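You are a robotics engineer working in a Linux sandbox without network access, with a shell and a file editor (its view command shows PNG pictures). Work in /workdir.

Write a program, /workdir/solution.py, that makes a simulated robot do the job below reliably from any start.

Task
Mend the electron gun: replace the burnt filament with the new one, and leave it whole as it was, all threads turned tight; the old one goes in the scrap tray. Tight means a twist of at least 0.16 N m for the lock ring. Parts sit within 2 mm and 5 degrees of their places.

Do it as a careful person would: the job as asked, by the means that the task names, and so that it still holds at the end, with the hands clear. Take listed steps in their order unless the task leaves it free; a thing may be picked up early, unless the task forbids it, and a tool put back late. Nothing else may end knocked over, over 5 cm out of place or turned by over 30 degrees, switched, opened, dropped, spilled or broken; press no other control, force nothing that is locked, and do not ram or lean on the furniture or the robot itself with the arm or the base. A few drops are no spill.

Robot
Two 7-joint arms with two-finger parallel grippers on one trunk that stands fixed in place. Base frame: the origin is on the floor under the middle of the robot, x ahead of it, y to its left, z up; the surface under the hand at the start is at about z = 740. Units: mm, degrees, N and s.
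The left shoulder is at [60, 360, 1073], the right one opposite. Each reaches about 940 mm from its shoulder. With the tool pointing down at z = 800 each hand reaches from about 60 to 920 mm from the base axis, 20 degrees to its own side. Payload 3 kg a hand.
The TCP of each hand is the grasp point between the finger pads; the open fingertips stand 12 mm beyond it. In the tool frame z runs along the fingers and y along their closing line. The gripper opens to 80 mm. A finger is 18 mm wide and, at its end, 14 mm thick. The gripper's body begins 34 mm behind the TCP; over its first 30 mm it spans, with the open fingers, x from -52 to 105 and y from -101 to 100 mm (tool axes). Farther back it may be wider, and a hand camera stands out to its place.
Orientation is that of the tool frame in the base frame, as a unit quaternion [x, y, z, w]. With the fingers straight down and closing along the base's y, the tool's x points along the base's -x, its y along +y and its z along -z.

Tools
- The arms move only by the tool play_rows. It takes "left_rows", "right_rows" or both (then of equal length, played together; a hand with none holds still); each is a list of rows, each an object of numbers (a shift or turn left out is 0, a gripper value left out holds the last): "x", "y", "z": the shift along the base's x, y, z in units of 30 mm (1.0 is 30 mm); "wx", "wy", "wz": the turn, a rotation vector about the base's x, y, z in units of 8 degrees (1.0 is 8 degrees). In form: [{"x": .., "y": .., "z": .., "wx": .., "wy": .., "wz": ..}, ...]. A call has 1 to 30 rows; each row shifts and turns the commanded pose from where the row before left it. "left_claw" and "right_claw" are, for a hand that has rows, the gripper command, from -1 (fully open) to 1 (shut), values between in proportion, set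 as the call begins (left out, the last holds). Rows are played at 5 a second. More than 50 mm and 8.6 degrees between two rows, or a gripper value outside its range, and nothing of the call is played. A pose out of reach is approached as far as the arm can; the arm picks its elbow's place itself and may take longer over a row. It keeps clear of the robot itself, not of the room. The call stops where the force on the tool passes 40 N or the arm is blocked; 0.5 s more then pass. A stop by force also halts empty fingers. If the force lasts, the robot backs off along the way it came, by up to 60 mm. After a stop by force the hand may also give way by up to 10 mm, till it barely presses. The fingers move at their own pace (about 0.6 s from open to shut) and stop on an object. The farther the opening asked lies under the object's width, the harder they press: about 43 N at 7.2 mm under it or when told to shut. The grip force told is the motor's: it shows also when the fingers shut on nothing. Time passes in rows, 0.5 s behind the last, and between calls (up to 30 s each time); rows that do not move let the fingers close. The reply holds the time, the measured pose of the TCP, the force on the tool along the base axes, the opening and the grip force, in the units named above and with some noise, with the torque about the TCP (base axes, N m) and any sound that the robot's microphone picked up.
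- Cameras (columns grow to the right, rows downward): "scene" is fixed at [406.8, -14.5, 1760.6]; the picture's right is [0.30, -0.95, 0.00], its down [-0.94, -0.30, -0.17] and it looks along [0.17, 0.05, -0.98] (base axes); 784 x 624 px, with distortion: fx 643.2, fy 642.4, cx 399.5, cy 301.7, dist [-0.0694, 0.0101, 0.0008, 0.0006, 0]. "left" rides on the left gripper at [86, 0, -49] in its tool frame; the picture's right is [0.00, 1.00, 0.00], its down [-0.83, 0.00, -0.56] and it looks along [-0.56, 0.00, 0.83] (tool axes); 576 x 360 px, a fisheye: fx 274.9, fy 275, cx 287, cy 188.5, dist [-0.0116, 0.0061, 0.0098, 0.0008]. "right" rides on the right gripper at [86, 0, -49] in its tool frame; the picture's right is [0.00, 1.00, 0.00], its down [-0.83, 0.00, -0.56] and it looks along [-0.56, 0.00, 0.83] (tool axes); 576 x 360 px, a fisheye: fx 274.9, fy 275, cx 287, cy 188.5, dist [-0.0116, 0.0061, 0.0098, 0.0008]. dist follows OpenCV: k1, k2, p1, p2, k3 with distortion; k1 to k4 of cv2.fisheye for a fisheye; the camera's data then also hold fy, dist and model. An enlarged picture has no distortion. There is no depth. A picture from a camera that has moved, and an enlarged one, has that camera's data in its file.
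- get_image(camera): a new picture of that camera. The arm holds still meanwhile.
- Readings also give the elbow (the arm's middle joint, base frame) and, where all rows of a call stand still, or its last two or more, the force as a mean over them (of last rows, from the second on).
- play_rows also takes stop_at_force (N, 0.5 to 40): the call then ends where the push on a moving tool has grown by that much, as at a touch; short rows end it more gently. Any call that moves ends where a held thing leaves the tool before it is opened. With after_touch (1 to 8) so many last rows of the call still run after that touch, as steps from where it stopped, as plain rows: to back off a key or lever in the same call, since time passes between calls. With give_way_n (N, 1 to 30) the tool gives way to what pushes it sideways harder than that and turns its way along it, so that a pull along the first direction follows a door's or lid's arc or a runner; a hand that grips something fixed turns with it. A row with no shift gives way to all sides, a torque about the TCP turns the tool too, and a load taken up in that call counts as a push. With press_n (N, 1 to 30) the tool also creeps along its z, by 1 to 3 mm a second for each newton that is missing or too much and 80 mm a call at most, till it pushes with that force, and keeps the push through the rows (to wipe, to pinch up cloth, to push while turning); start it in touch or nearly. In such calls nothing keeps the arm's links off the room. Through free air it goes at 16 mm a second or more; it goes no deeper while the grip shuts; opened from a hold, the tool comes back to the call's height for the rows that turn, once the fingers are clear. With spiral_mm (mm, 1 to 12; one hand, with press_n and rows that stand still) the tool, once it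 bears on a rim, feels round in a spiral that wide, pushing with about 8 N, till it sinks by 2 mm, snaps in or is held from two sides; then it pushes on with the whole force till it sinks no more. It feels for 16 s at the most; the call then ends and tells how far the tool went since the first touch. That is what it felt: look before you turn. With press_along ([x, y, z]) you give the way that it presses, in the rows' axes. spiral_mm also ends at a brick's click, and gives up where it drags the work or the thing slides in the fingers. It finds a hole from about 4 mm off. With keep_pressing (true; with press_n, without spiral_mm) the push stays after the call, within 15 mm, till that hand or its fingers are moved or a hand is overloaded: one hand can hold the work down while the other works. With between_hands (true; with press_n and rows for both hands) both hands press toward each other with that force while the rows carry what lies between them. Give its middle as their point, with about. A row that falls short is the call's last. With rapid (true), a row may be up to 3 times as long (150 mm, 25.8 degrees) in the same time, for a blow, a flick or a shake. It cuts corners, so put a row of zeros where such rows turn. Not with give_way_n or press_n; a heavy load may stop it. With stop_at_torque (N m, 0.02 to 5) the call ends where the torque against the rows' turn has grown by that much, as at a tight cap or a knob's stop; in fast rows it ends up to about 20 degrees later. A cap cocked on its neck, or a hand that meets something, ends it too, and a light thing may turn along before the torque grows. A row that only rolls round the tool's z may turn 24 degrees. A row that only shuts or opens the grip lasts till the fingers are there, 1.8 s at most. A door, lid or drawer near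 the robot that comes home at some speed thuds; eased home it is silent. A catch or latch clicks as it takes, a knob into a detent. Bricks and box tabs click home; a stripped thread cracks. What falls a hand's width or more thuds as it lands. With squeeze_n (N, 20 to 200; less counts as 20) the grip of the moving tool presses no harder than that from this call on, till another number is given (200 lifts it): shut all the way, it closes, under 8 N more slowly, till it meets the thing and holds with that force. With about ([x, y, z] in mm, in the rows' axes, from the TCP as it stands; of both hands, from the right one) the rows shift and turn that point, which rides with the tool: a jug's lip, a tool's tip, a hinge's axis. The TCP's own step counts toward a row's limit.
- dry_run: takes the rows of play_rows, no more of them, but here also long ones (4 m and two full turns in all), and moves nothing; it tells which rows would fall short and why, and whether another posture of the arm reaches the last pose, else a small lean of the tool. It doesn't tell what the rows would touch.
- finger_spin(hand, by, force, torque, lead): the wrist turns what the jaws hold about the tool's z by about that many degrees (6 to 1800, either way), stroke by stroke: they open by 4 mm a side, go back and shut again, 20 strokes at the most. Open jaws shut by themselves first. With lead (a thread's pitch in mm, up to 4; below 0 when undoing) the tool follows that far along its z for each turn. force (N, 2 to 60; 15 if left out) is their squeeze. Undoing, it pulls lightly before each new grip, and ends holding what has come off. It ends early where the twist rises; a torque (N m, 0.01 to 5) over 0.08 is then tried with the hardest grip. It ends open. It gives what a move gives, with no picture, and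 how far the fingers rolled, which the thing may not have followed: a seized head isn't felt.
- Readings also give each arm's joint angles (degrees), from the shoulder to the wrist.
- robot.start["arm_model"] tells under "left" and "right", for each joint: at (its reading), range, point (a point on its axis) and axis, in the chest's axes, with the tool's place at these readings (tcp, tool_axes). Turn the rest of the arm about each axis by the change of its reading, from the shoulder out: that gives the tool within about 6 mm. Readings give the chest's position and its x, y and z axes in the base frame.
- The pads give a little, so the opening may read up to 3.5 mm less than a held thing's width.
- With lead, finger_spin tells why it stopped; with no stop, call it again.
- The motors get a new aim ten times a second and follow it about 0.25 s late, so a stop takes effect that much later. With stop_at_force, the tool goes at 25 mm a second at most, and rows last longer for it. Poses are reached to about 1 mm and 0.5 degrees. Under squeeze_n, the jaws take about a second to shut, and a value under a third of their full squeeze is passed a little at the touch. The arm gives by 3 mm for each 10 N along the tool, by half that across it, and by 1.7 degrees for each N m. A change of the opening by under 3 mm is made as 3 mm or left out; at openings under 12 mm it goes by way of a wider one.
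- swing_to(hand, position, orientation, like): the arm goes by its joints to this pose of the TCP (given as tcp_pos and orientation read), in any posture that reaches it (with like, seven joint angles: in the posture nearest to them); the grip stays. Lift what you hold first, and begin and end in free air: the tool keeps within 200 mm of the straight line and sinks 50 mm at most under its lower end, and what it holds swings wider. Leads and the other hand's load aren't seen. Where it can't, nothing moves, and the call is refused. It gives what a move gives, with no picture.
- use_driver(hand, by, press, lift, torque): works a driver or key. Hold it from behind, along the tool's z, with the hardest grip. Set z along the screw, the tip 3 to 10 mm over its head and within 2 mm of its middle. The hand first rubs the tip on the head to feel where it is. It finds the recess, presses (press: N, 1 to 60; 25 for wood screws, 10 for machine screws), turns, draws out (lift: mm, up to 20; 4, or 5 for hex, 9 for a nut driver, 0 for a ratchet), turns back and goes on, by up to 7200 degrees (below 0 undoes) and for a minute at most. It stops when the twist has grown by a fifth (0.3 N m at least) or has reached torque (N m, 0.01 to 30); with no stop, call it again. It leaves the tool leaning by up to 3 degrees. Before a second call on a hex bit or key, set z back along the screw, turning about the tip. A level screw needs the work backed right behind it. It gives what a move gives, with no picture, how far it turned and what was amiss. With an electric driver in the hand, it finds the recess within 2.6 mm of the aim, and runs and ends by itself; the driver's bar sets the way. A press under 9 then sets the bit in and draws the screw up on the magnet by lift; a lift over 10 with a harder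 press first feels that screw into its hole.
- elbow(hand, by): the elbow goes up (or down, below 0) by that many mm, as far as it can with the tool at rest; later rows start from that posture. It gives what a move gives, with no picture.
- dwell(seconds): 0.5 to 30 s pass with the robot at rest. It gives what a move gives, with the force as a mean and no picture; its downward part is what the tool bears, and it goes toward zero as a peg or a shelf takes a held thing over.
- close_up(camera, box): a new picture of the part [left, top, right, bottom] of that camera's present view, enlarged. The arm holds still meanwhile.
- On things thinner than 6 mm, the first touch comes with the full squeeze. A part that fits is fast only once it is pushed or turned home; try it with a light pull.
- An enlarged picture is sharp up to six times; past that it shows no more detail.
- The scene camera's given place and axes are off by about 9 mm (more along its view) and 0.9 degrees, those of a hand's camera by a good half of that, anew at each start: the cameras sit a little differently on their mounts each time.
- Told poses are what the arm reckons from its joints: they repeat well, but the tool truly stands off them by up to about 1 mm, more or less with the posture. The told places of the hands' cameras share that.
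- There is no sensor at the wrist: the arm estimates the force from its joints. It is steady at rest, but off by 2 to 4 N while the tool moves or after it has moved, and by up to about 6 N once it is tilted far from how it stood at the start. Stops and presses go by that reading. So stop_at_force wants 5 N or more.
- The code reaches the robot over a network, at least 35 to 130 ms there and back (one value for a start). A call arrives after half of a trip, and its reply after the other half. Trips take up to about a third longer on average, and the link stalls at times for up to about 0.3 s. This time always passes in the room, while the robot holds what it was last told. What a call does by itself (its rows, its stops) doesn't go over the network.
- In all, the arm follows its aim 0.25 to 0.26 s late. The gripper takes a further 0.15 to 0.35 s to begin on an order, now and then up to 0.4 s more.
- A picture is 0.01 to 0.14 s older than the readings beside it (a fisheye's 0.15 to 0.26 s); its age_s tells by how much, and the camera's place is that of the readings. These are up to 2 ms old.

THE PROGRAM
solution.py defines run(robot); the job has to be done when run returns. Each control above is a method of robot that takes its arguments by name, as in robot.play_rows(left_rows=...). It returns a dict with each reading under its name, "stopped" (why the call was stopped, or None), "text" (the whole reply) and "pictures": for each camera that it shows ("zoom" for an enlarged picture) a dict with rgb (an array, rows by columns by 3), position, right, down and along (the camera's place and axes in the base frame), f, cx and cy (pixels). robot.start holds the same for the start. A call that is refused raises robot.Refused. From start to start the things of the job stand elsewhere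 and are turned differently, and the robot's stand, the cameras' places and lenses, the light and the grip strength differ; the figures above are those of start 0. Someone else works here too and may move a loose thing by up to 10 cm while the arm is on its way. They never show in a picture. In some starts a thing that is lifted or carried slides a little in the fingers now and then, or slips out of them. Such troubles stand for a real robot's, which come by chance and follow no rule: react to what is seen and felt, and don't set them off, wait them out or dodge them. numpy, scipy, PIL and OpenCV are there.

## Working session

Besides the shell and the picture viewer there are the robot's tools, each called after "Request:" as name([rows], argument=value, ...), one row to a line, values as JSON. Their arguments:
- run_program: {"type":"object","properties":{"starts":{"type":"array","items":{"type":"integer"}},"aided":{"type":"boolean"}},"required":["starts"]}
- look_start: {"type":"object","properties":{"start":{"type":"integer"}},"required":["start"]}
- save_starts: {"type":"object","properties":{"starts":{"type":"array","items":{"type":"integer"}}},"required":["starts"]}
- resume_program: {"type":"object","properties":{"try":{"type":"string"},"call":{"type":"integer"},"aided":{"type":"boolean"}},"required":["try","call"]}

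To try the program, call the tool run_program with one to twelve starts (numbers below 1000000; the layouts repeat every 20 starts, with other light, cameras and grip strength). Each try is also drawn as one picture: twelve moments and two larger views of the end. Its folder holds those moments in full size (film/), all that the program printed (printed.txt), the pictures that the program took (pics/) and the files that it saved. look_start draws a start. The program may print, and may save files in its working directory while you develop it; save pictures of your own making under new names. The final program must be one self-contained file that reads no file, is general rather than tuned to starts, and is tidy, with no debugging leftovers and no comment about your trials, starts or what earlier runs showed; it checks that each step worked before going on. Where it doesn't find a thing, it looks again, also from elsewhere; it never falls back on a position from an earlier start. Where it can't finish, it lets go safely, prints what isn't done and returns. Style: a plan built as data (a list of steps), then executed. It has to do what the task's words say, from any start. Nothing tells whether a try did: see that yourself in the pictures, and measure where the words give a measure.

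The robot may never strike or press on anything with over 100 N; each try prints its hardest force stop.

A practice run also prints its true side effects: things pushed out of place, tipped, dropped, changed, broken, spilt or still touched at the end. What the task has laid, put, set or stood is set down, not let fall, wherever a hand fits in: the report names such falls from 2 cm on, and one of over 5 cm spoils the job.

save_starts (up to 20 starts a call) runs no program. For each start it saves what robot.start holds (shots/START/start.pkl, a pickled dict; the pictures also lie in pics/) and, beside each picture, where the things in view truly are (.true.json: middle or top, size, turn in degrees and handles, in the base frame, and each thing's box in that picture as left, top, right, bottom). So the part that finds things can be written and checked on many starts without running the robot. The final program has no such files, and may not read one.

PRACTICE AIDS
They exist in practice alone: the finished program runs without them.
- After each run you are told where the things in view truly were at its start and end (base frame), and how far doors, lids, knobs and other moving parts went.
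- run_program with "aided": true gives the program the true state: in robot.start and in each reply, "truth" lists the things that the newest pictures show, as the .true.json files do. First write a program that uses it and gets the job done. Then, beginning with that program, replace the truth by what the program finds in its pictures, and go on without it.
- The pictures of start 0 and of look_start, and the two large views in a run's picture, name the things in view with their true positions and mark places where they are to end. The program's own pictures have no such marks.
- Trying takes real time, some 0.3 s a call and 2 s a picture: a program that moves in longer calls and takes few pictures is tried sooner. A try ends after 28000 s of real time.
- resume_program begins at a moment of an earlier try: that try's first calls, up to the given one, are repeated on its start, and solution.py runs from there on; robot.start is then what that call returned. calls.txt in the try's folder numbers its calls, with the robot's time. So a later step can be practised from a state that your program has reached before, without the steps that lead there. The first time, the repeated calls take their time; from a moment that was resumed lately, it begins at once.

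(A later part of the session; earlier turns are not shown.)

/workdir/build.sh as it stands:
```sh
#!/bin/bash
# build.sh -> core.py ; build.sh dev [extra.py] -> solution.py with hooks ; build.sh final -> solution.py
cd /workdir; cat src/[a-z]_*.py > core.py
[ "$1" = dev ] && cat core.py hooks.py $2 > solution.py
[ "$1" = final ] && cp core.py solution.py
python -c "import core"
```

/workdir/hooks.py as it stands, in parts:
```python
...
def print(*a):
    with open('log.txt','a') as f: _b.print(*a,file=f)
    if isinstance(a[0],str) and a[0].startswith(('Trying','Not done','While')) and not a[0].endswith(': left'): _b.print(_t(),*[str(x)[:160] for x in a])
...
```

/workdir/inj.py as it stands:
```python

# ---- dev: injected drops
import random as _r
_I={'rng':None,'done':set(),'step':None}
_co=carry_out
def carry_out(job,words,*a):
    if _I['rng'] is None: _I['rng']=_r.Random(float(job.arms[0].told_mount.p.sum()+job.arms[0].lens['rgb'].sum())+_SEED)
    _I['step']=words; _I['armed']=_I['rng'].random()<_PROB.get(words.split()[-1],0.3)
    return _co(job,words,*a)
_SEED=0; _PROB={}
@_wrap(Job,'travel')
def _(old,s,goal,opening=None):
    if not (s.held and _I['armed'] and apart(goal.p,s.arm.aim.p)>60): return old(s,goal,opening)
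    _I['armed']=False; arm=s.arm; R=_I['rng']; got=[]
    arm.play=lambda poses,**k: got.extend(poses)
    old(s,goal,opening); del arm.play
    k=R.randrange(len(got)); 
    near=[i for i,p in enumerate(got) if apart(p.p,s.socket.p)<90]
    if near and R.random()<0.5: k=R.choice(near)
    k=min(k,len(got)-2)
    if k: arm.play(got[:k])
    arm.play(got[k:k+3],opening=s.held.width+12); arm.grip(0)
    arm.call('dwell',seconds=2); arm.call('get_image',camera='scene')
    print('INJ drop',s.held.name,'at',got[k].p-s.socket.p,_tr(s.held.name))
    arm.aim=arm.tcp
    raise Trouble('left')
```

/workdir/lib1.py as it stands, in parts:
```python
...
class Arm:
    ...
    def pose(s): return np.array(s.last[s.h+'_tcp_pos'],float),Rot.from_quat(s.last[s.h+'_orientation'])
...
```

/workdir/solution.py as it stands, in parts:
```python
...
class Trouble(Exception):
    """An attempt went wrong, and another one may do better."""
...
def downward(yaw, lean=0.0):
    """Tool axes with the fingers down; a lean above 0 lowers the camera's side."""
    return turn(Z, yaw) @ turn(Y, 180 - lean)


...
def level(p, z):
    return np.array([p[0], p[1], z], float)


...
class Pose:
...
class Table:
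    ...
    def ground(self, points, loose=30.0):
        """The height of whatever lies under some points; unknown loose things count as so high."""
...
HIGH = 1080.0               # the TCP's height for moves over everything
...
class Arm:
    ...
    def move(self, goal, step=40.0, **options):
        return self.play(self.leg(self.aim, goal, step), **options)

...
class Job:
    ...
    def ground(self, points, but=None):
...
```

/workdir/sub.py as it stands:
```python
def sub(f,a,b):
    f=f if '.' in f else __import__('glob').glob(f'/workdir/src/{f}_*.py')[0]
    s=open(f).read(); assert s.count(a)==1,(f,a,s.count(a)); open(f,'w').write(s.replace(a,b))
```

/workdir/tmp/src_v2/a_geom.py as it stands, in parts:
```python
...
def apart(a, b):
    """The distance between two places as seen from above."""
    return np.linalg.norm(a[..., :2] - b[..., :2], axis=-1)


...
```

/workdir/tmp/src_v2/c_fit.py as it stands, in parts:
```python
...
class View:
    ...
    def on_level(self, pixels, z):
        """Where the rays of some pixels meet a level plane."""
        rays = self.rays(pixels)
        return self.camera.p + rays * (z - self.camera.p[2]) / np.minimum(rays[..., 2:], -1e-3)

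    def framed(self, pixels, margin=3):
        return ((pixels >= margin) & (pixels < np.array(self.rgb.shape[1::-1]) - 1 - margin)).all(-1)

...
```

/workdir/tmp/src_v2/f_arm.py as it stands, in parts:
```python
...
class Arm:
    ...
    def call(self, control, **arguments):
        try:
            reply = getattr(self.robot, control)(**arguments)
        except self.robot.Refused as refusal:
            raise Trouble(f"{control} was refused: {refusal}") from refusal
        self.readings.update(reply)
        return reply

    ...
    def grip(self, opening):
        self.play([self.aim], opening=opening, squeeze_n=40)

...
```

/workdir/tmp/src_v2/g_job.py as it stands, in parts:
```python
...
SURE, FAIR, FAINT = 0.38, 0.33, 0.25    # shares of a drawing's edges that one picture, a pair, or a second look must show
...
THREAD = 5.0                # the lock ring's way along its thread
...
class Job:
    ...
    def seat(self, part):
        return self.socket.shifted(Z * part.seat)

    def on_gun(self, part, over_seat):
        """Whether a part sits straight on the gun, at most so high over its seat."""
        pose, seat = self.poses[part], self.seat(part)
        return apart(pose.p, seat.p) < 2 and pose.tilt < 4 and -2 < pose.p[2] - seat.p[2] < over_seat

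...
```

```bash
cd /workdir; cat src/c_fit.py src/e_table.py
```

```text
# ---------------------------------------------------------------- pictures

class View:
    """A hand camera's picture. Screens are (shape, pose) pairs that may hide things, the pads first."""

    def __init__(self, picture, camera, screens=()):
        self.picture, self.camera, self.screens = picture, camera, list(screens)
        self.rgb = np.ascontiguousarray(picture["rgb"])
        self.focal = np.array([picture["f"], picture.get("fy", picture["f"])])
        self.centre = np.array([picture["cx"], picture["cy"]])
        self.fisheye = picture.get("model") == "fisheye"
        self.cache = {}

    @property
    def tool(self):
        return self.screens[0][1]

    def within(self, frame):
        """The same picture with everything given in another frame."""
        into = frame.inverse()
        view = View(self.picture, into @ self.camera, [(shape, into @ pose) for shape, pose in self.screens])
        view.cache = self.cache
        return view

    def bend(self, a):
        k = self.picture["dist"]
        return a * (1 + a**2 * (k[0] + a**2 * (k[1] + a**2 * (k[2] + a**2 * k[3]))))

    def pixels(self, points):
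        local = (points - self.camera.p) @ self.camera.R
        flat, depth = local[..., :2], local[..., 2:]
        if self.fisheye:
            r = np.linalg.norm(flat, axis=-1, keepdims=True) + 1e-9
            return flat / r * self.bend(np.arctan2(r, depth)) * self.focal + self.centre
        return flat / np.maximum(depth, 1.0) * self.focal + self.centre

    def rays(self, pixels):
        flat = (np.asarray(pixels, float) - self.centre) / self.focal
        r = np.linalg.norm(flat, axis=-1, keepdims=True) + 1e-9
        if self.fisheye:
            table = np.linspace(0, 1.5, 600)
            a = np.interp(r, self.bend(table), table)
        else:
            a = np.arctan(r)
        return np.concatenate([flat / r * np.sin(a), np.cos(a)], -1) @ self.camera.R.T

    def on_level(self, pixels, z):
        """Where the rays of some pixels meet a level plane."""
        rays = self.rays(pixels)
        return self.camera.p + rays * (z - self.camera.p[2]) / np.minimum(rays[..., 2:], -1e-3)

    def framed(self, pixels, margin=3):
        return ((pixels >= margin) & (pixels < np.array(self.rgb.shape[1::-1]) - 1 - margin)).all(-1)

    def scale(self, point):
        """Pixels per mm at a point."""
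        side = unit(np.cross(point - self.camera.p, self.camera.R[:, 1]))
        return np.linalg.norm(self.pixels(point + side) - self.pixels(point))

    def screened(self, points):
        hidden = np.zeros(len(points), bool)
        for shape, pose in self.screens:
            into = pose.inverse()
            hidden |= shape.hides(into(points), into(self.camera.p))
        return hidden

    def covered(self, shape, pose, margin=0):
        """The pixels that a shape covers, and so many more around them."""
        outline = cv2.convexHull(self.pixels(pose(shape.hull)).astype(np.int32))
        inside = cv2.fillConvexPoly(np.zeros(self.rgb.shape[:2], np.uint8), outline, 1)
        return cv2.dilate(inside, np.ones((2 * margin + 1,) * 2, np.uint8)) > 0

    def brightness(self, points):
        return ndimage.map_coordinates(self.rgb.max(2), self.pixels(points).T[::-1], order=0, mode="nearest")

    def shade(self, shape, pose):
        """How bright a shape is, as a share of the bright parts of the picture."""
        return np.median(self.rgb[self.covered(shape, pose)]) / np.percentile(self.rgb, 90)

    def slopes(self):
        """The colour's slopes along columns and rows, in units of the picture's grain."""
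        if "slopes" not in self.cache:
            smooth = cv2.GaussianBlur(np.sqrt(self.rgb.astype(np.float32) + 10), (0, 0), 1.2)
            dx, dy = cv2.Sobel(smooth, -1, 1, 0), cv2.Sobel(smooth, -1, 0, 1)
            grain = max(np.percentile(np.sqrt((dx**2 + dy**2).sum(2)), 30), 0.05)
            self.cache["slopes"] = dx / grain, dy / grain
        return self.cache["slopes"]

    def across(self, pixels, normals, reach):
        """Offsets along the normals, and how clearly an edge runs across each normal there (0 to 1)."""
        offsets = np.arange(-reach - 1, reach + 2)
        grid = (pixels[:, None] + normals[:, None] * offsets[:, None]).astype(np.float32)
        dx, dy = (cv2.remap(slope, grid, None, cv2.INTER_LINEAR) for slope in self.slopes())
        nx, ny = normals[:, 0, None, None], normals[:, 1, None, None]
        slope = np.linalg.norm(dx * nx + dy * ny, axis=2)
        skew = np.linalg.norm(dx * ny - dy * nx, axis=2)
        left, here, right = slope[:, :-2], slope[:, 1:-1], slope[:, 2:]
        peak = (here >= left) & (here > right)
        finer = np.where(peak, 0.5 * (right - left) / np.maximum(2 * here - left - right, 1e-6), 0)
        return offsets[1:-1] + finer, peak * clarity(here - 2 * skew[:, 1:-1])


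def clarity(slope):
    slope = np.maximum(slope - 1.5, 0)
    return slope / (slope + 4)


@dataclass
class Trace:
    """The visible edge points of a shape in one view."""
    points: np.ndarray
    pixels: np.ndarray
    normals: np.ndarray
    weights: np.ndarray


def trace(shape, pose, view, pitch=0.7, **which):
    points, tangents, weights = shape.edges(pose.inverse()(view.camera.p), pitch, **which)
    points, tangents = pose(points), tangents @ pose.R.T
    pixels = view.pixels(points)
    along = view.pixels(points + 0.01 * tangents) - pixels
    length = np.linalg.norm(along, axis=1) / (0.01 * view.scale(pose(shape.middle)))
    seen = view.framed(pixels) & ~view.screened(points)
    normals = unit(along)[:, ::-1] * [1, -1]
    return Trace(points[seen], pixels[seen], normals[seen], (weights * pitch * np.minimum(length, 1))[seen])


def motion_rates(view, edge, pivot):
    """Pixels along each normal per mm of shift and per degree of turn about a pivot."""
    by_shift = np.stack([((view.pixels(edge.points + 0.01 * e) - edge.pixels) * edge.normals).sum(1)
                         for e in (X, Y, Z)], 1) / 0.01
    return np.c_[by_shift, np.radians(np.cross(edge.points - pivot, by_shift))]


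def nudged(pose, step, pivot):
    R = turn(step[3:], 1)
    return Pose(pivot + step[:3] + R @ (pose.p - pivot), R @ pose.R)


def refine(shape, pose, views, doubt, widths=(0.6, 0.4, 0.25, 0.15, 0.12), **which):
    """Pulls a shape onto the edges near it. doubt is how far it may be off (3 mm, 3 degrees)."""
    total, stiffness = np.zeros(6), np.diag(1 / np.square(doubt))
    for width in widths:
        pivot = pose(shape.middle)
        terms = []
        for view in views:
            edge = trace(shape, pose, view, **which)
            if len(edge.points):
                scale = view.scale(pivot)
                sigma = max(width, 0.7 / scale)
                offsets, clear = view.across(edge.pixels, edge.normals, int(4 * sigma * scale) + 1)
                terms.append((motion_rates(view, edge, pivot) / scale, offsets / scale, clear, edge.weights, sigma))
        step = np.zeros(6)
        for _ in range(6):
            normal, right = stiffness.copy(), -stiffness @ total
            for rates, offsets, clear, weights, sigma in terms:
                near = clear**2 * np.exp(-0.5 * ((offsets - (rates @ step)[:, None]) / sigma) ** 2)
                share = near / (near.sum(1, keepdims=True) + 0.05) * (weights / 0.3**2)[:, None]
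                normal += rates.T @ (rates * share.sum(1)[:, None])
                right += rates.T @ (share * offsets).sum(1)
            step = np.linalg.solve(normal, right)
        pose, total = nudged(pose, step, pivot), total + step
    return pose


def support(shape, pose, views, width=0.15, **which):
    """The length of a shape's edges that the pictures show, and the length that they should."""
    shown = due = 0.0
    for view in views:
        edge = trace(shape, pose, view, **which)
        if len(edge.points):
            sigma = max(width * view.scale(pose(shape.middle)), 0.8)
            offsets, clear = view.across(edge.pixels, edge.normals, int(3 * sigma) + 1)
            shown += edge.weights @ (clear * np.exp(-0.5 * (offsets / sigma) ** 2)).max(1)
            due += edge.weights.sum()
    return shown, due


def edge_maps(view, cell):
    """For eight directions, how clearly an edge runs across it, in cells of so many pixels."""
    if cell not in view.cache:
        dx, dy = view.slopes()
        xx, xy, yy = (dx * dx).sum(2), (dx * dy).sum(2), (dy * dy).sum(2)
        maps = []
        for a in np.arange(8) * np.pi / 8:
            c, s = float(np.cos(a)), float(np.sin(a))
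            along = np.maximum(xx * c * c + 2 * xy * c * s + yy * s * s, 0)
            clear = clarity(np.sqrt(along) - 2 * np.sqrt(np.maximum(xx + yy - along, 0)))
            clear = cv2.dilate(clear, np.ones((2 * cell + 1,) * 2, np.uint8))[::cell, ::cell]
            maps.append(cv2.GaussianBlur(clear, (0, 0), 0.8))
        view.cache[cell] = np.array(maps)
    return view.cache[cell]


def grid(x, y, z, step):
    """Shifts up to x, y and z either way."""
    ticks = [np.arange(-int(r / step), int(r / step) + 1) * step for r in (x, y, z)]
    return np.stack(np.meshgrid(*ticks), -1).reshape(-1, 3)


def sweep(shape, poses, views, shifts, cell_mm=0.45):
    """Each pose at its best shift, the best pose first."""
    centre = np.mean([pose(shape.middle) for pose in poses], 0)
    tables = []
    for view in views:
        cell = max(1, round(cell_mm * view.scale(centre)))
        moves = np.round((view.pixels(centre + shifts) - view.pixels(centre)) / cell).astype(int)
        reach = np.abs(moves).max()
        maps = np.pad(edge_maps(view, cell), ((0, 0), (reach, reach + 1), (reach, reach + 1)))
        windows = np.lib.stride_tricks.sliding_window_view(maps, (2 * reach + 1,) * 2, axis=(1, 2))
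        tables.append((view, cell, moves + reach, windows))
    found = []
    for pose in poses:
        score = np.zeros(len(shifts))
        for view, cell, moves, windows in tables:
            edge = trace(shape, pose, view, pitch=1.5)
            u, v = np.round(edge.pixels / cell).astype(int).T
            direction = np.round(np.arctan2(edge.normals[:, 1], edge.normals[:, 0]) * 8 / np.pi).astype(int) % 8
            sums = np.tensordot(edge.weights.astype(np.float32), windows[direction, v, u], 1)
            score += sums[moves[:, 1], moves[:, 0]] - 0.35 * edge.weights.sum()
        found.append((score.max(), pose.shifted(shifts[score.argmax()])))
    return [pose for _, pose in sorted(found, key=lambda item: -item[0])]


@dataclass
class Fit:
    pose: Pose
    shown: float
    due: float

    @property
    def share(self):
        return self.shown / (self.due + 5)

    @property
    def merit(self):
        return self.shown - 0.25 * self.due


def best_of(shape, poses, views, **which):
    return max((Fit(pose, *support(shape, pose, views, **which)) for pose in poses), key=lambda fit: fit.merit)


def best_fit(shape, poses, views, doubt):
    """The best of some rough poses, after each was refined."""
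    return best_of(shape, [refine(shape, pose, views, doubt) for pose in poses], views)


def fit_spin(shape, pose, views):
    """Turns a pose about its own axis until its rods or bores lie on the pictures' edges."""
    own = [view.within(pose) for view in views]
    which = dict(body=False, details=True)
    starts = [Pose(np.zeros(3), turn(Z, spin)) for spin in range(0, 180, 10)]
    fits = [refine(shape, start, own, [0.3, 0.3, 0.3, 0.01, 0.01, 15], (0.3, 0.25, 0.2), **which) for start in starts]
    fit = best_of(shape, fits, own, width=0.25, **which)
    return Fit(pose @ Pose(np.zeros(3), turn(Z, heading(fit.pose.R[:, 0]))), fit.shown, fit.due)


def ends_mistaken(shape, pose, views):
    """Whether a cap lies the other way round than a pose has it: its open end is dark within the rim."""
    for view in views:
        toward = unit(view.camera.p - pose(shape.middle)) @ pose.axis
        if abs(toward) > 0.5:
            end = Z * (shape.top if toward > 0 else shape.bottom)
            within, rim = (view.brightness(pose(end + r * shape.radius * ring_points(24))) for r in (0.53, 0.92))
            return (np.percentile(within, 25) < 0.55 * np.median(rim)) == (toward > 0)
    return False


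def fit_mount(picture, mount, opening):
    """The camera's true pose on the tool, from a picture of the pads and the pose that it should have."""
    pads, views = Pads(opening), [View(picture, mount)]
    sight = unit(-mount.p)
    plane = grid(24, 24, 0, 0.6) @ swing(Z, sight).T
    rough = sweep(pads, [Pose(sight * depth) for depth in np.arange(-36, 36.1, 1.5)], views, plane)
    fit = best_fit(pads, rough[:8], views, [3, 3, 3, 0.5, 0.5, 0.5])
    return Fit(Pads.SEAT @ fit.pose.inverse() @ mount, fit.shown, fit.due)


def all_ways_up(spacing=14):
    """Rotations that point an axis in all directions, the upright one first."""
    return [turn(Z, azimuth) @ turn(Y, tilt)
            for tilt in np.linspace(0, 180, round(180 / spacing) + 1)
            for azimuth in np.linspace(0, 360, max(1, round(360 / spacing * np.sin(np.radians(tilt)))), False)]


def fit_near(shape, guess, views):
    """Fits a shape that lies about as guessed."""
    rough = sweep(shape, [guess.shifted(Z * z) for z in np.arange(-6, 6.1, 2)], views, grid(7, 7, 0, 0.5))
    return best_fit(shape, rough[:3], views, [3, 3, 3, 3, 3, 3])


def fit_held(shape, guess, view):
    """Fits a shape between the pads, where it may have slid and swung; all in the tool's frame."""
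    poses = [nudged(guess, np.array([0, 0, z, 0, swung, 0]), guess(shape.middle))
             for z in np.arange(-6, 9.1, 3) for swung in np.arange(-30, 30.1, 6)]
    rough = sweep(shape, poses, [view], grid(9, 2, 0, 0.5))[:5]
    fits = [best_fit(shape, [pose], [view], [3, 1, 3, 1, 6, 1]) for pose in [guess, *rough]]
    # Seen nearly along its axis, a round part looks alike at two tilts; the expected one is preferred.
    return max(fits, key=lambda fit: fit.merit - 0.6 * angle(fit.pose.axis, guess.axis))


def fit_any_way(shape, ground, views, possible):
    """Fits a shape that lies any way up, on or a little over some point of the ground."""
    hull = shape.hull - shape.middle
    poses = [Pose(ground + Z * (5 - (hull @ R[2]).min()) - R @ shape.middle, R) for R in all_ways_up()]
    rough = sweep(shape, poses, views, grid(15, 15, 10, 1.0), cell_mm=1.0)
    closer = [refine(shape, pose, views, [5, 5, 5, 15, 15, 15], (1.2, 0.9, 0.6), pitch=1.5) for pose in rough[:16]]
    fits = [best_fit(shape, [pose], views, [3, 3, 3, 8, 8, 8]) for pose in closer]
    fits = sorted((fit for fit in fits if possible(fit.pose)), key=lambda fit: -fit.merit)[:4]
    for fit in fits:
        # The told places of two views differ by more than an edge is wide, so each view judges alone.
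        alone = [best_fit(shape, [fit.pose], [view], [0.5] * 6) for view in views]
        fit.shown, fit.due = sum(one.shown for one in alone), sum(one.due for one in alone)
    return max(fits, key=lambda fit: fit.merit, default=Fit(rough[0], 0, 0))


# ---------------------------------------------------------------- the table

TRAY_SIZE, TRAY_HEIGHT, TRAY_FLOOR = np.array([120.0, 90.0]), 26.0, 4.0
HOLDER_HEIGHT, TALLEST = 14.0, 270.0


def largest(mask):
    labels, count = ndimage.label(mask)
    return labels == 1 + np.argmax(np.bincount(labels.ravel(), minlength=2)[1:])


class Survey:
    """What some overviews show of the table, on a grid of cells."""

    CELL = 3.0
    CORNER = np.array([150.0, -600.0])
    PLACES = CORNER + CELL * np.moveaxis(np.indices((300, 440)), 0, -1)

    def __init__(self, views, z):
        self.views, self.z = views, z
        self.usable = [self.usable_pixels(view) for view in views]
        self.tints = [self.tints_of(view, usable) for view, usable in zip(views, self.usable)]

    @staticmethod
    def usable_pixels(view):
        """The pixels within the lens's circle that lie above the hand's own fingers."""
        rows, columns = np.indices(view.rgb.shape[:2])
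        fingertips = view.pixels(view.tool([Pads.FRONT, 0, 18]))[1]
        return (rows < fingertips) & (np.hypot(columns - view.centre[0], rows - view.centre[1]) < view.focal[0])

    @staticmethod
    def tints_of(view, usable):
        r, g, b = np.moveaxis(np.log(cv2.GaussianBlur(view.rgb.astype(np.float32), (0, 0), 1) + 8), -1, 0)
        tints = np.dstack([(r + g + b) / 3, r - b, g - (r + b) / 2])
        bluish = usable & (tints[..., 1] < np.percentile(tints[usable, 1], 50))
        tints -= np.median(tints[bluish], 0)
        mat = (usable & MAT.matches(tints)).astype(np.float32)
        weight = cv2.GaussianBlur(mat, (0, 0), 20)[..., None]
        return tints - cv2.GaussianBlur(tints * mat[..., None], (0, 0), 20) / (weight + 0.02)

    def coloured(self, colour):
        return [colour.matches(tints) for tints in self.tints]

    def changed(self, before):
        """The pixels that differ from those of an earlier survey from the same places, and show no mat."""
        masks, play = [], np.ones((5, 5), np.uint8)
        for mat, *views in zip(self.coloured(MAT), self.views, before.views):
            now, then = (np.sqrt(cv2.GaussianBlur(view.rgb.astype(np.float32), (0, 0), 1) + 8) for view in views)
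            then *= np.median(now / then, (0, 1))
            beyond = np.maximum(np.maximum(now - cv2.dilate(then, play), cv2.erode(then, play) - now), 0)
            masks.append(~mat & (np.linalg.norm(beyond, axis=2) > 0.1 * np.median(now)))
        return masks

    def without(self, masks, things, margin):
        """Some masks, less the pixels of some (shape, pose) things."""
        for shape, pose in things:
            masks = [mask & ~view.covered(shape, pose, margin) for view, mask in zip(self.views, masks)]
        return masks

    def share(self, masks, height):
        """For each cell, the share of the views that have their mask set at some height over it."""
        points = np.dstack([self.PLACES, np.full(self.PLACES.shape[:2], self.z + height)])
        hits = seen = 0.0
        for view, usable, mask in zip(self.views, self.usable, masks):
            layers = np.dstack([usable & mask, usable]).astype(np.float32)
            found = cv2.remap(layers, view.pixels(points).astype(np.float32), None, cv2.INTER_LINEAR)
            hits, seen = hits + found[..., 0], seen + found[..., 1]
        return hits / np.maximum(seen, 1)

    def around(self, share, inner, outer):
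        """For each cell, the mean of a share between two distances from it."""
        radii = np.hypot(*np.ogrid[-15:16, -15:16]) * self.CELL
        ring = ((radii >= inner) & (radii <= outer)).astype(np.float32)
        return cv2.filter2D(share.astype(np.float32), -1, ring / ring.sum())

    def spots(self, masks, radius, height, weight=1.0, least=0.12):
        """The places of the round spots in some masks, the clearest first."""
        share = self.share(masks, height)
        score = weight * (self.around(share, 0, radius) - self.around(share, radius + 7, radius + 16))
        found = []
        while score.max() > least and len(found) < 4:
            place = self.PLACES[np.unravel_index(score.argmax(), score.shape)]
            found.append(level(place, self.z))
            score[self.distance(place) < radius + 15] = 0
        return found

    def distance(self, place):
        return apart(self.PLACES, place)

    def gun(self):
        """The place of the gun, known by its red cover."""
        spots = self.spots(self.coloured(RED), COVER.shape.radius, GUN_HEIGHT + COVER.seat + COVER.shape.top, least=0.5)
        if not spots:
            raise Trouble("the gun is not in sight")
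        return spots[0]

    def tray(self):
        """The scrap tray's pose, with its x along the long side."""
        mask = ndimage.binary_fill_holes(largest(ndimage.binary_opening(self.share(self.coloured(YELLOW), 16) > 0.6)))
        if not 0.6 < mask.sum() * self.CELL**2 / TRAY_SIZE.prod() < 1.5:
            raise Trouble("the scrap tray is not in sight")
        centre, (length, breadth), yaw = cv2.minAreaRect(self.PLACES[mask].astype(np.float32))
        return Pose(level(centre, self.z), turn(Z, yaw + 90 * (length < breadth)))


class Table:
    """The free mat, and how high the gun's stand and the other things on it rise."""

    def __init__(self, survey, gun):
        self.survey, self.z, self.tray = survey, survey.z, survey.tray()
        self.free = largest(ndimage.binary_opening(survey.share(survey.coloured(MAT), 0) > 0.2))
        from_gun = survey.distance(gun)
        outline = cv2.convexHull(cv2.findNonZero(self.free.astype(np.uint8)))
        self.top = cv2.fillConvexPoly(np.zeros(self.free.shape, np.uint8), outline, 1) > 0
        taken = ~self.free & (np.cumsum(self.top, 0) > 2) & (self.over_tray(Survey.PLACES) > 8)
        holder = taken & (survey.share(survey.coloured(BLUE), 10) > 0.3)
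        other = ndimage.binary_opening(taken & ~holder & (from_gun > 98))
        labels, _ = ndimage.label(other)
        self.tall = other & (np.bincount(labels.ravel())[labels] * Survey.CELL**2 > 80**2)
        # The leaflet is the only tall thing, and it leans away from the robot.
        lean = 3 * Survey.CELL * ndimage.maximum_filter1d(np.cumsum(self.tall, 0), 21, axis=1)
        self.loose = other & ~self.tall
        self.open = ndimage.binary_erosion(self.top, iterations=3) & ~ndimage.binary_erosion(self.tall, iterations=2)
        # Nothing is known of what stands beside and behind the table.
        beyond = ndimage.binary_dilation(~self.top & (np.cumsum(self.top[::-1], 0)[::-1] == 0), iterations=4)
        self.heights = np.select(
            [beyond, from_gun < 26, from_gun < 52, self.tall, holder, taken & (from_gun <= 98)],
            [TALLEST, GUN_HEIGHT, 24, np.minimum(lean, TALLEST), HOLDER_HEIGHT, 11])

    def over_tray(self, points):
        """How far points lie outside the tray's outline (below 0: inside it)."""
        return (np.abs((points[..., :2] - self.tray.p[:2]) @ self.tray.R[:2, :2]) - TRAY_SIZE / 2).max(-1)

    def explain(self, place, radius):
        """Strikes the loose thing at some place from the map, now that it is known for a part."""
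        near = self.loose & (self.survey.distance(place) < radius)
        self.loose, self.free = self.loose & ~near, self.free | near

    def spots_like(self, part, known):
        """Where a part's colour lies on the mat, apart from some known things."""
        survey, radius = self.survey, part.shape.radius
        on_mat = np.minimum(2 * survey.around(self.free, radius + 7, radius + 16), 1) ** 2
        weight = on_mat * self.open * (self.over_tray(Survey.PLACES) > 10)
        return survey.spots(survey.without(survey.coloured(part.colour), known, 2), radius, 13, weight)

    def spots_since(self, before, part, known):
        """Where something of a part's size has appeared since an earlier survey, apart from some known things."""
        survey = self.survey
        # The tray and the holder may have been moved, so they come last.
        fittings = (self.over_tray(Survey.PLACES) < 5) | (self.heights == HOLDER_HEIGHT)
        changes = survey.without(survey.changed(before), known, 6)
        return survey.spots(changes, part.shape.radius, 15, self.open * np.where(fittings, 0.4, 1), least=0.1)

    def room(self):
        """For each cell, how far the free mat reaches round it; tall things count as nearer."""
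        free = np.pad(self.free & (self.over_tray(Survey.PLACES) > 3), 1)
        return np.minimum(Survey.CELL * ndimage.distance_transform_edt(free)[1:-1, 1:-1],
                          Survey.CELL * ndimage.distance_transform_edt(self.heights < 60) - 70)

    def floor(self, place):
        """The point that a thing near some place would rest on."""
        return level(place, self.ground(place + grid(8, 8, 0, 8), loose=0).min())

    def ground(self, points, loose=30.0):
        """The height of whatever lies under some points; unknown loose things count as so high."""
        i, j = np.clip(np.round((points[..., :2] - Survey.CORNER) / Survey.CELL).astype(int),
                       0, np.array(self.free.shape) - 1).T
        outside = self.over_tray(points)
        tray = np.select([outside < -7, outside < 3], [TRAY_FLOOR, TRAY_HEIGHT])
        return self.z + np.maximum(np.maximum(self.heights[i, j], loose * self.loose[i, j]), tray)
```

```bash
cd /workdir; cat > tmp/e.py <<'EOF'
from sub import sub
sub('g','''        arm = self.arm
        if self.held and arm.opening < 3:
            part, self.held = self.held, None
''','''        arm = self.arm
        if self.held:
            arm.grip(0)
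        if self.held and arm.opening < 3:
            part, self.held = self.held, None
''')
sub('g','''    def on_gun(self, part, over_seat):''','''    def on_gun(self, part, over_seat=SIGHT):''')
sub('g','''return apart(pose.p, seat.p) < 2 and pose.tilt < 4 and -2 < pose.p[2] - seat.p[2] < over_seat''',
 '''return apart(pose.p, seat.p) < SIGHT and pose.tilt < 4 and -SIGHT < pose.p[2] - seat.p[2] < over_seat''')
sub('g','''if not self.on_gun(part, part.entry if part.pitch else 1.5):''','''if not self.on_gun(part, SIGHT + THREAD * bool(part.pitch)):''')
sub('g','''or not self.on_gun(part, part.entry):''','''or not self.on_gun(part, SIGHT + THREAD):''')
sub('g','''if not self.on_gun(part, 1.5):''','''if not self.on_gun(part):''')
sub('g','''SURE, FAIR, FAINT = 0.38, 0.33, 0.25    # shares of a drawing's edges that one picture, a pair, or a second look must show
''','''SURE, FAIR, FAINT = 0.38, 0.33, 0.25    # how much of its edges a part must show: in one picture, in two, once more
SIGHT = 2.6                 # by so much two sightings of one place may differ
''')
sub('h','ATTEMPTS = 7','ATTEMPTS = 14')
sub('a','''    """No further attempt will do better."""
''','''    """No further attempt will do better."""


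# A picture that shows nothing of what was expected can also make a fit fail outright.
MISHAPS = (Trouble, ValueError, LookupError, cv2.error)
''')
sub('h','except Trouble as trouble','except MISHAPS as trouble')
sub('g','''            except Trouble as trouble:
                print(f"While letting go''','''            except MISHAPS as trouble:
                print(f"While letting go''')
sub('f','''reply = self.robot.dry_run(**{self.hand + "_rows": list(map(row_between, poses, poses[1:]))})''',
 '''reply = self.call("dry_run", **{self.hand + "_rows": list(map(row_between, poses, poses[1:]))})''')
EOF
PYTHONPATH=. python tmp/e.py; ./build.sh; awk 'length>120{print FILENAME": "FNR": "$0}' src/*.py; cat hooks.py | head -80
```

```text
src/g_job.py: 122:                 arm.move(Pose(np.array([x - back, 50 + arm.side * (y + aside), HIGH]), downward(0, lean)), 45, settle=True)
src/g_job.py: 213:         last, on_gun = self.missing[part], [self.seat(part).p, level(self.socket.p, self.ground(self.socket.p[None])[0])]


# ================= development hooks (not part of the final program)
import pickle as _pk, time as _time
np.set_printoptions(precision=1,suppress=True,linewidth=200)
_S={'n':0,'job':None}
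import builtins as _b
def print(*a):
    with open('log.txt','a') as f: _b.print(*a,file=f)
    if isinstance(a[0],str) and a[0].startswith(('Trying','Not done','While')) and not a[0].endswith(': left'): _b.print(_t(),*[str(x)[:160] for x in a])
def _t(): return '%6.1f'%_S['job'].arms[0].readings['clock']
def _wrap(cls,name):
    def deco(f):
        old=getattr(cls,name) if cls else globals()[name]
        def new(*a,**k): return f(old,*a,**k)
        setattr(cls,name,new) if cls else globals().__setitem__(name,new)
    return deco
@_wrap(Job,'__init__')
def _(old,s,r): old(s,r); _S['job']=s
@_wrap(Arm,'call')
def _(old,s,c,**k):
    r=old(s,c,**k)
    if c not in('get_image','close_up'):
        extra=[x for x in r['text'].split('\n') if not x.startswith(('left_','right_','chest','clock','stopped','stops so')) and 'joints allow' not in x]
        if extra or r['stopped']: print(_t(),'    !',c,(r['stopped'] or '')[:70],extra,s.tcp.p,s.opening,r[s.hand+'_force'])
    return r
@_wrap(Arm,'view')
def _(old,s,p,*a):
    v=old(s,p,*a); _S['n']+=1; q=dict(p); q['rgb']=cv2.imencode('.png',p['rgb'][...,::-1])[1]
    _pk.dump((q,(v.camera.p,v.camera.R),(v.tool.p,v.tool.R),s.opening,s.hand,{k.name:(P.p,P.R) for k,P in _S['job'].poses.items()}),open('w%03d.pkl'%_S['n'],'wb'))
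    return v
@_wrap(Arm,'can_reach')
def _(old,s,g):
    r=old(s,g)
    if not r: print(_t(),'    cannot reach',g.p,_ori(g),round(s.spare_reach(g)),round(s.spare_roll(g)))
    return r
def _ori(g): return 'yaw %.0f lean %.0f'%(heading(g.R[:,1])-90,np.degrees(np.arctan2(-g.R[2,0],-g.R[2,2])))
def _tr(name):
    for t in _S['job'].arms[0].readings.get('truth',[]):
        if t['name']==name: return 'truth %s %s'%(t['centre'],t['tilt'])
    return ''
@_wrap(None,'fit_mount')
def _(old,*a):
    f=old(*a); print(_t(),'  mount w%d'%_S['n'],f.pose.p,round(f.share,2)); return f
@_wrap(Survey,'spots')
def _(old,s,*a,**k):
    r=old(s,*a,**k); print(_t(),'  spots w%d'%_S['n'],[p[:2].astype(int).tolist() for p in r]); return r
@_wrap(Survey,'tray')
def _(old,s):
    r=old(s); print(_t(),'  tray w%d'%_S['n'],r.p,round(heading(r.R[:,0])),_tr('scrap tray')); return r
@_wrap(Job,'accept')
def _(old,s,part,fit,views,least):
    r=old(s,part,fit,views,least); P=s.poses[part] if r else fit.pose
    print(_t(),'  %s w%d x%d'%('saw' if r else 'NO',_S['n'],len(views)),part.name,P(part.shape.middle),'tilt %.1f share %.2f'%(P.tilt,fit.share),
          'spin %.0f shade %.2f'%(heading(P.R[:,0]),views[0].shade(FILAMENT,P)) if part.shape.rods and fit.due else '',_tr(part.name)); return r
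@_wrap(None,'fit_held')
def _(old,sh,g,v):
    f=old(sh,g,v); _S['held']=f.share,f.pose(sh.middle)-g(sh.middle); return f
@_wrap(Job,'held_well')
def _(old,s):
    r=old(s); H=s.in_hand
    print(_t(),'  held w%d'%_S['n'],s.held.name,r,H(Z*s.held.band),'askew %.1f share %.2f'%(angle(H.axis,-Z),_S['held'][0]),'moved',_S['held'][1],'w',s.arm.opening,'spin %.0f'%heading(H.R[:,0]) if s.held.shape.rods else ''); return r
@_wrap(Arm,'feel')
def _(old,s,g,*a):
    r=old(s,g,*a); print(_t(),'  feel',s.hand,g.p,_ori(g),'touch' if r else '','off',s.tcp.p-g.p,'j7',s.readings[s.hand+'_joint angles'][6]); return r
@_wrap(None,'fit_spin')
def _(old,sh,*a):
    f=old(sh,*a); _S['spin']=f.share; return f
_fs=Job.find_socket
def _find_socket(s):
    try: _fs(s)
    finally: print(_t(),'  socket w%d'%_S['n'],s.socket.p,'spin %.1f share %.2f'%(heading(s.socket.R[:,0]),_S['spin']))
PLAN=[(w,_find_socket if f is _fs else f,*p) for w,f,*p in PLAN]
```

```bash
cd /workdir; cat > tmp/e.py <<'EOF'
from sub import sub
sub('f','''    def call(self, control, **arguments):
        try:
            reply = getattr(self.robot, control)(**arguments)
        except self.robot.Refused as refusal:
            raise Trouble(f"{control} was refused: {refusal}") from refusal
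        self.readings.update(reply)
''','''    def ask(self, control, **arguments):
        try:
            return getattr(self.robot, control)(**arguments)
        except self.robot.Refused as refusal:
            raise Trouble(f"{control} was refused: {refusal}") from refusal

    def call(self, control, **arguments):
        reply = self.ask(control, **arguments)
        self.readings.update(reply)
''')
sub('f','self.call("dry_run"','self.ask("dry_run"')
sub('g','''                arm.move(Pose(np.array([x - back, 50 + arm.side * (y + aside), HIGH]), downward(0, lean)), 45, settle=True)
''','''                place = np.array([x - back, 50 + arm.side * (y + aside), HIGH])
                arm.move(Pose(place, downward(0, lean)), 45, settle=True)
''')
sub('g','''        last, on_gun = self.missing[part], [self.seat(part).p, level(self.socket.p, self.ground(self.socket.p[None])[0])]
''','''        last = self.missing[part]
        on_gun = [self.seat(part).p, level(self.socket.p, self.ground(self.socket.p[None])[0])]
''')
EOF
PYTHONPATH=. python tmp/e.py; ./build.sh final; awk 'length>120{print FILENAME": "FNR": "$0}' src/*.py
python - <<'EOF'
import ast,re
s=open('/workdir/solution.py').read()
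t=ast.parse(s)
names=set()
for n in ast.walk(t):
    if isinstance(n,(ast.FunctionDef,ast.ClassDef)): names.add(n.name)
    if isinstance(n,ast.Name) and isinstance(n.ctx,ast.Store): names.add(n.id)
    if isinstance(n,ast.Attribute) and isinstance(n.ctx,ast.Store): names.add(n.attr)
    if isinstance(n,ast.arg): names.add(n.arg)
code=re.sub(r'""".*?"""','',s,flags=re.S); code=re.sub(r'#.*','',code)
print([n for n in names if len(re.findall(r'\b'+n+r'\b',code))<2])
# unused locals
for f in ast.walk(t):
    if isinstance(f,ast.FunctionDef):
        st={n.id for n in ast.walk(f) if isinstance(n,ast.Name) and isinstance(n.ctx,ast.Store)}|{a.arg for a in f.args.args}
        ld={n.id for n in ast.walk(f) if isinstance(n,ast.Name) and isinstance(n.ctx,ast.Load)}
        u=st-ld-{'_','self'}
        if u: print(f.name,u)
EOF
wc solution.py; rm -rf tmp/src_v3; cp -r src tmp/src_v3
```

```text
['on_level', '__call__', 'run', '__matmul__']
largest {'count'}
edges {'eye'}
 1574  8736 74132 solution.py
```

```bash
cd /workdir; cat > tmp/e.py <<'EOF'
from sub import sub
sub('c','''    def on_level(self, pixels, z):
        """Where the rays of some pixels meet a level plane."""
        rays = self.rays(pixels)
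        return self.camera.p + rays * (z - self.camera.p[2]) / np.minimum(rays[..., 2:], -1e-3)

''','')
sub('e','labels, count = ndimage.label(mask)','labels, _ = ndimage.label(mask)')
EOF
PYTHONPATH=. python tmp/e.py; grep -n "rays" src/*.py hooks.py dv.py inj.py
```

```text
src/c_fit.py:37:    def rays(self, pixels):
```

```bash
cd /workdir; cat > tmp/e.py <<'EOF'
import re
s=open('src/c_fit.py').read()
a=s.index('    def rays(self'); b=s.index('    def framed(')
open('src/c_fit.py','w').write(s[:a]+s[b:])
EOF
python tmp/e.py; ./build.sh final; sed -n 25,45p src/c_fit.py; grep -n "print(" solution.py; grep -n "open(" solution.py; rm -rf tmp/src_v3; cp -r src tmp/src_v3
```

```text
    def bend(self, a):
        k = self.picture["dist"]
        return a * (1 + a**2 * (k[0] + a**2 * (k[1] + a**2 * (k[2] + a**2 * k[3]))))

    def pixels(self, points):
        local = (points - self.camera.p) @ self.camera.R
        flat, depth = local[..., :2], local[..., 2:]
        if self.fisheye:
            r = np.linalg.norm(flat, axis=-1, keepdims=True) + 1e-9
            return flat / r * self.bend(np.arctan2(r, depth)) * self.focal + self.centre
        return flat / np.maximum(depth, 1.0) * self.focal + self.centre

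    def framed(self, pixels, margin=3):
        return ((pixels >= margin) & (pixels < np.array(self.rgb.shape[1::-1]) - 1 - margin)).all(-1)

    def scale(self, point):
        """Pixels per mm at a point."""
        side = unit(np.cross(point - self.camera.p, self.camera.R[:, 1]))
        return np.linalg.norm(self.pixels(point + side) - self.pixels(point))

    def screened(self, points):
1187:            print(f"Looking for the {part.name}: {trouble}")
1512:                print(f"While letting go: {trouble}")
1546:            print(f"Trying to {words}: {trouble}")
1557:            print("Not done: " + "; ".join(words for words, *_ in PLAN[index:]))
1559:        print(f"Done: {step[0]}")
```

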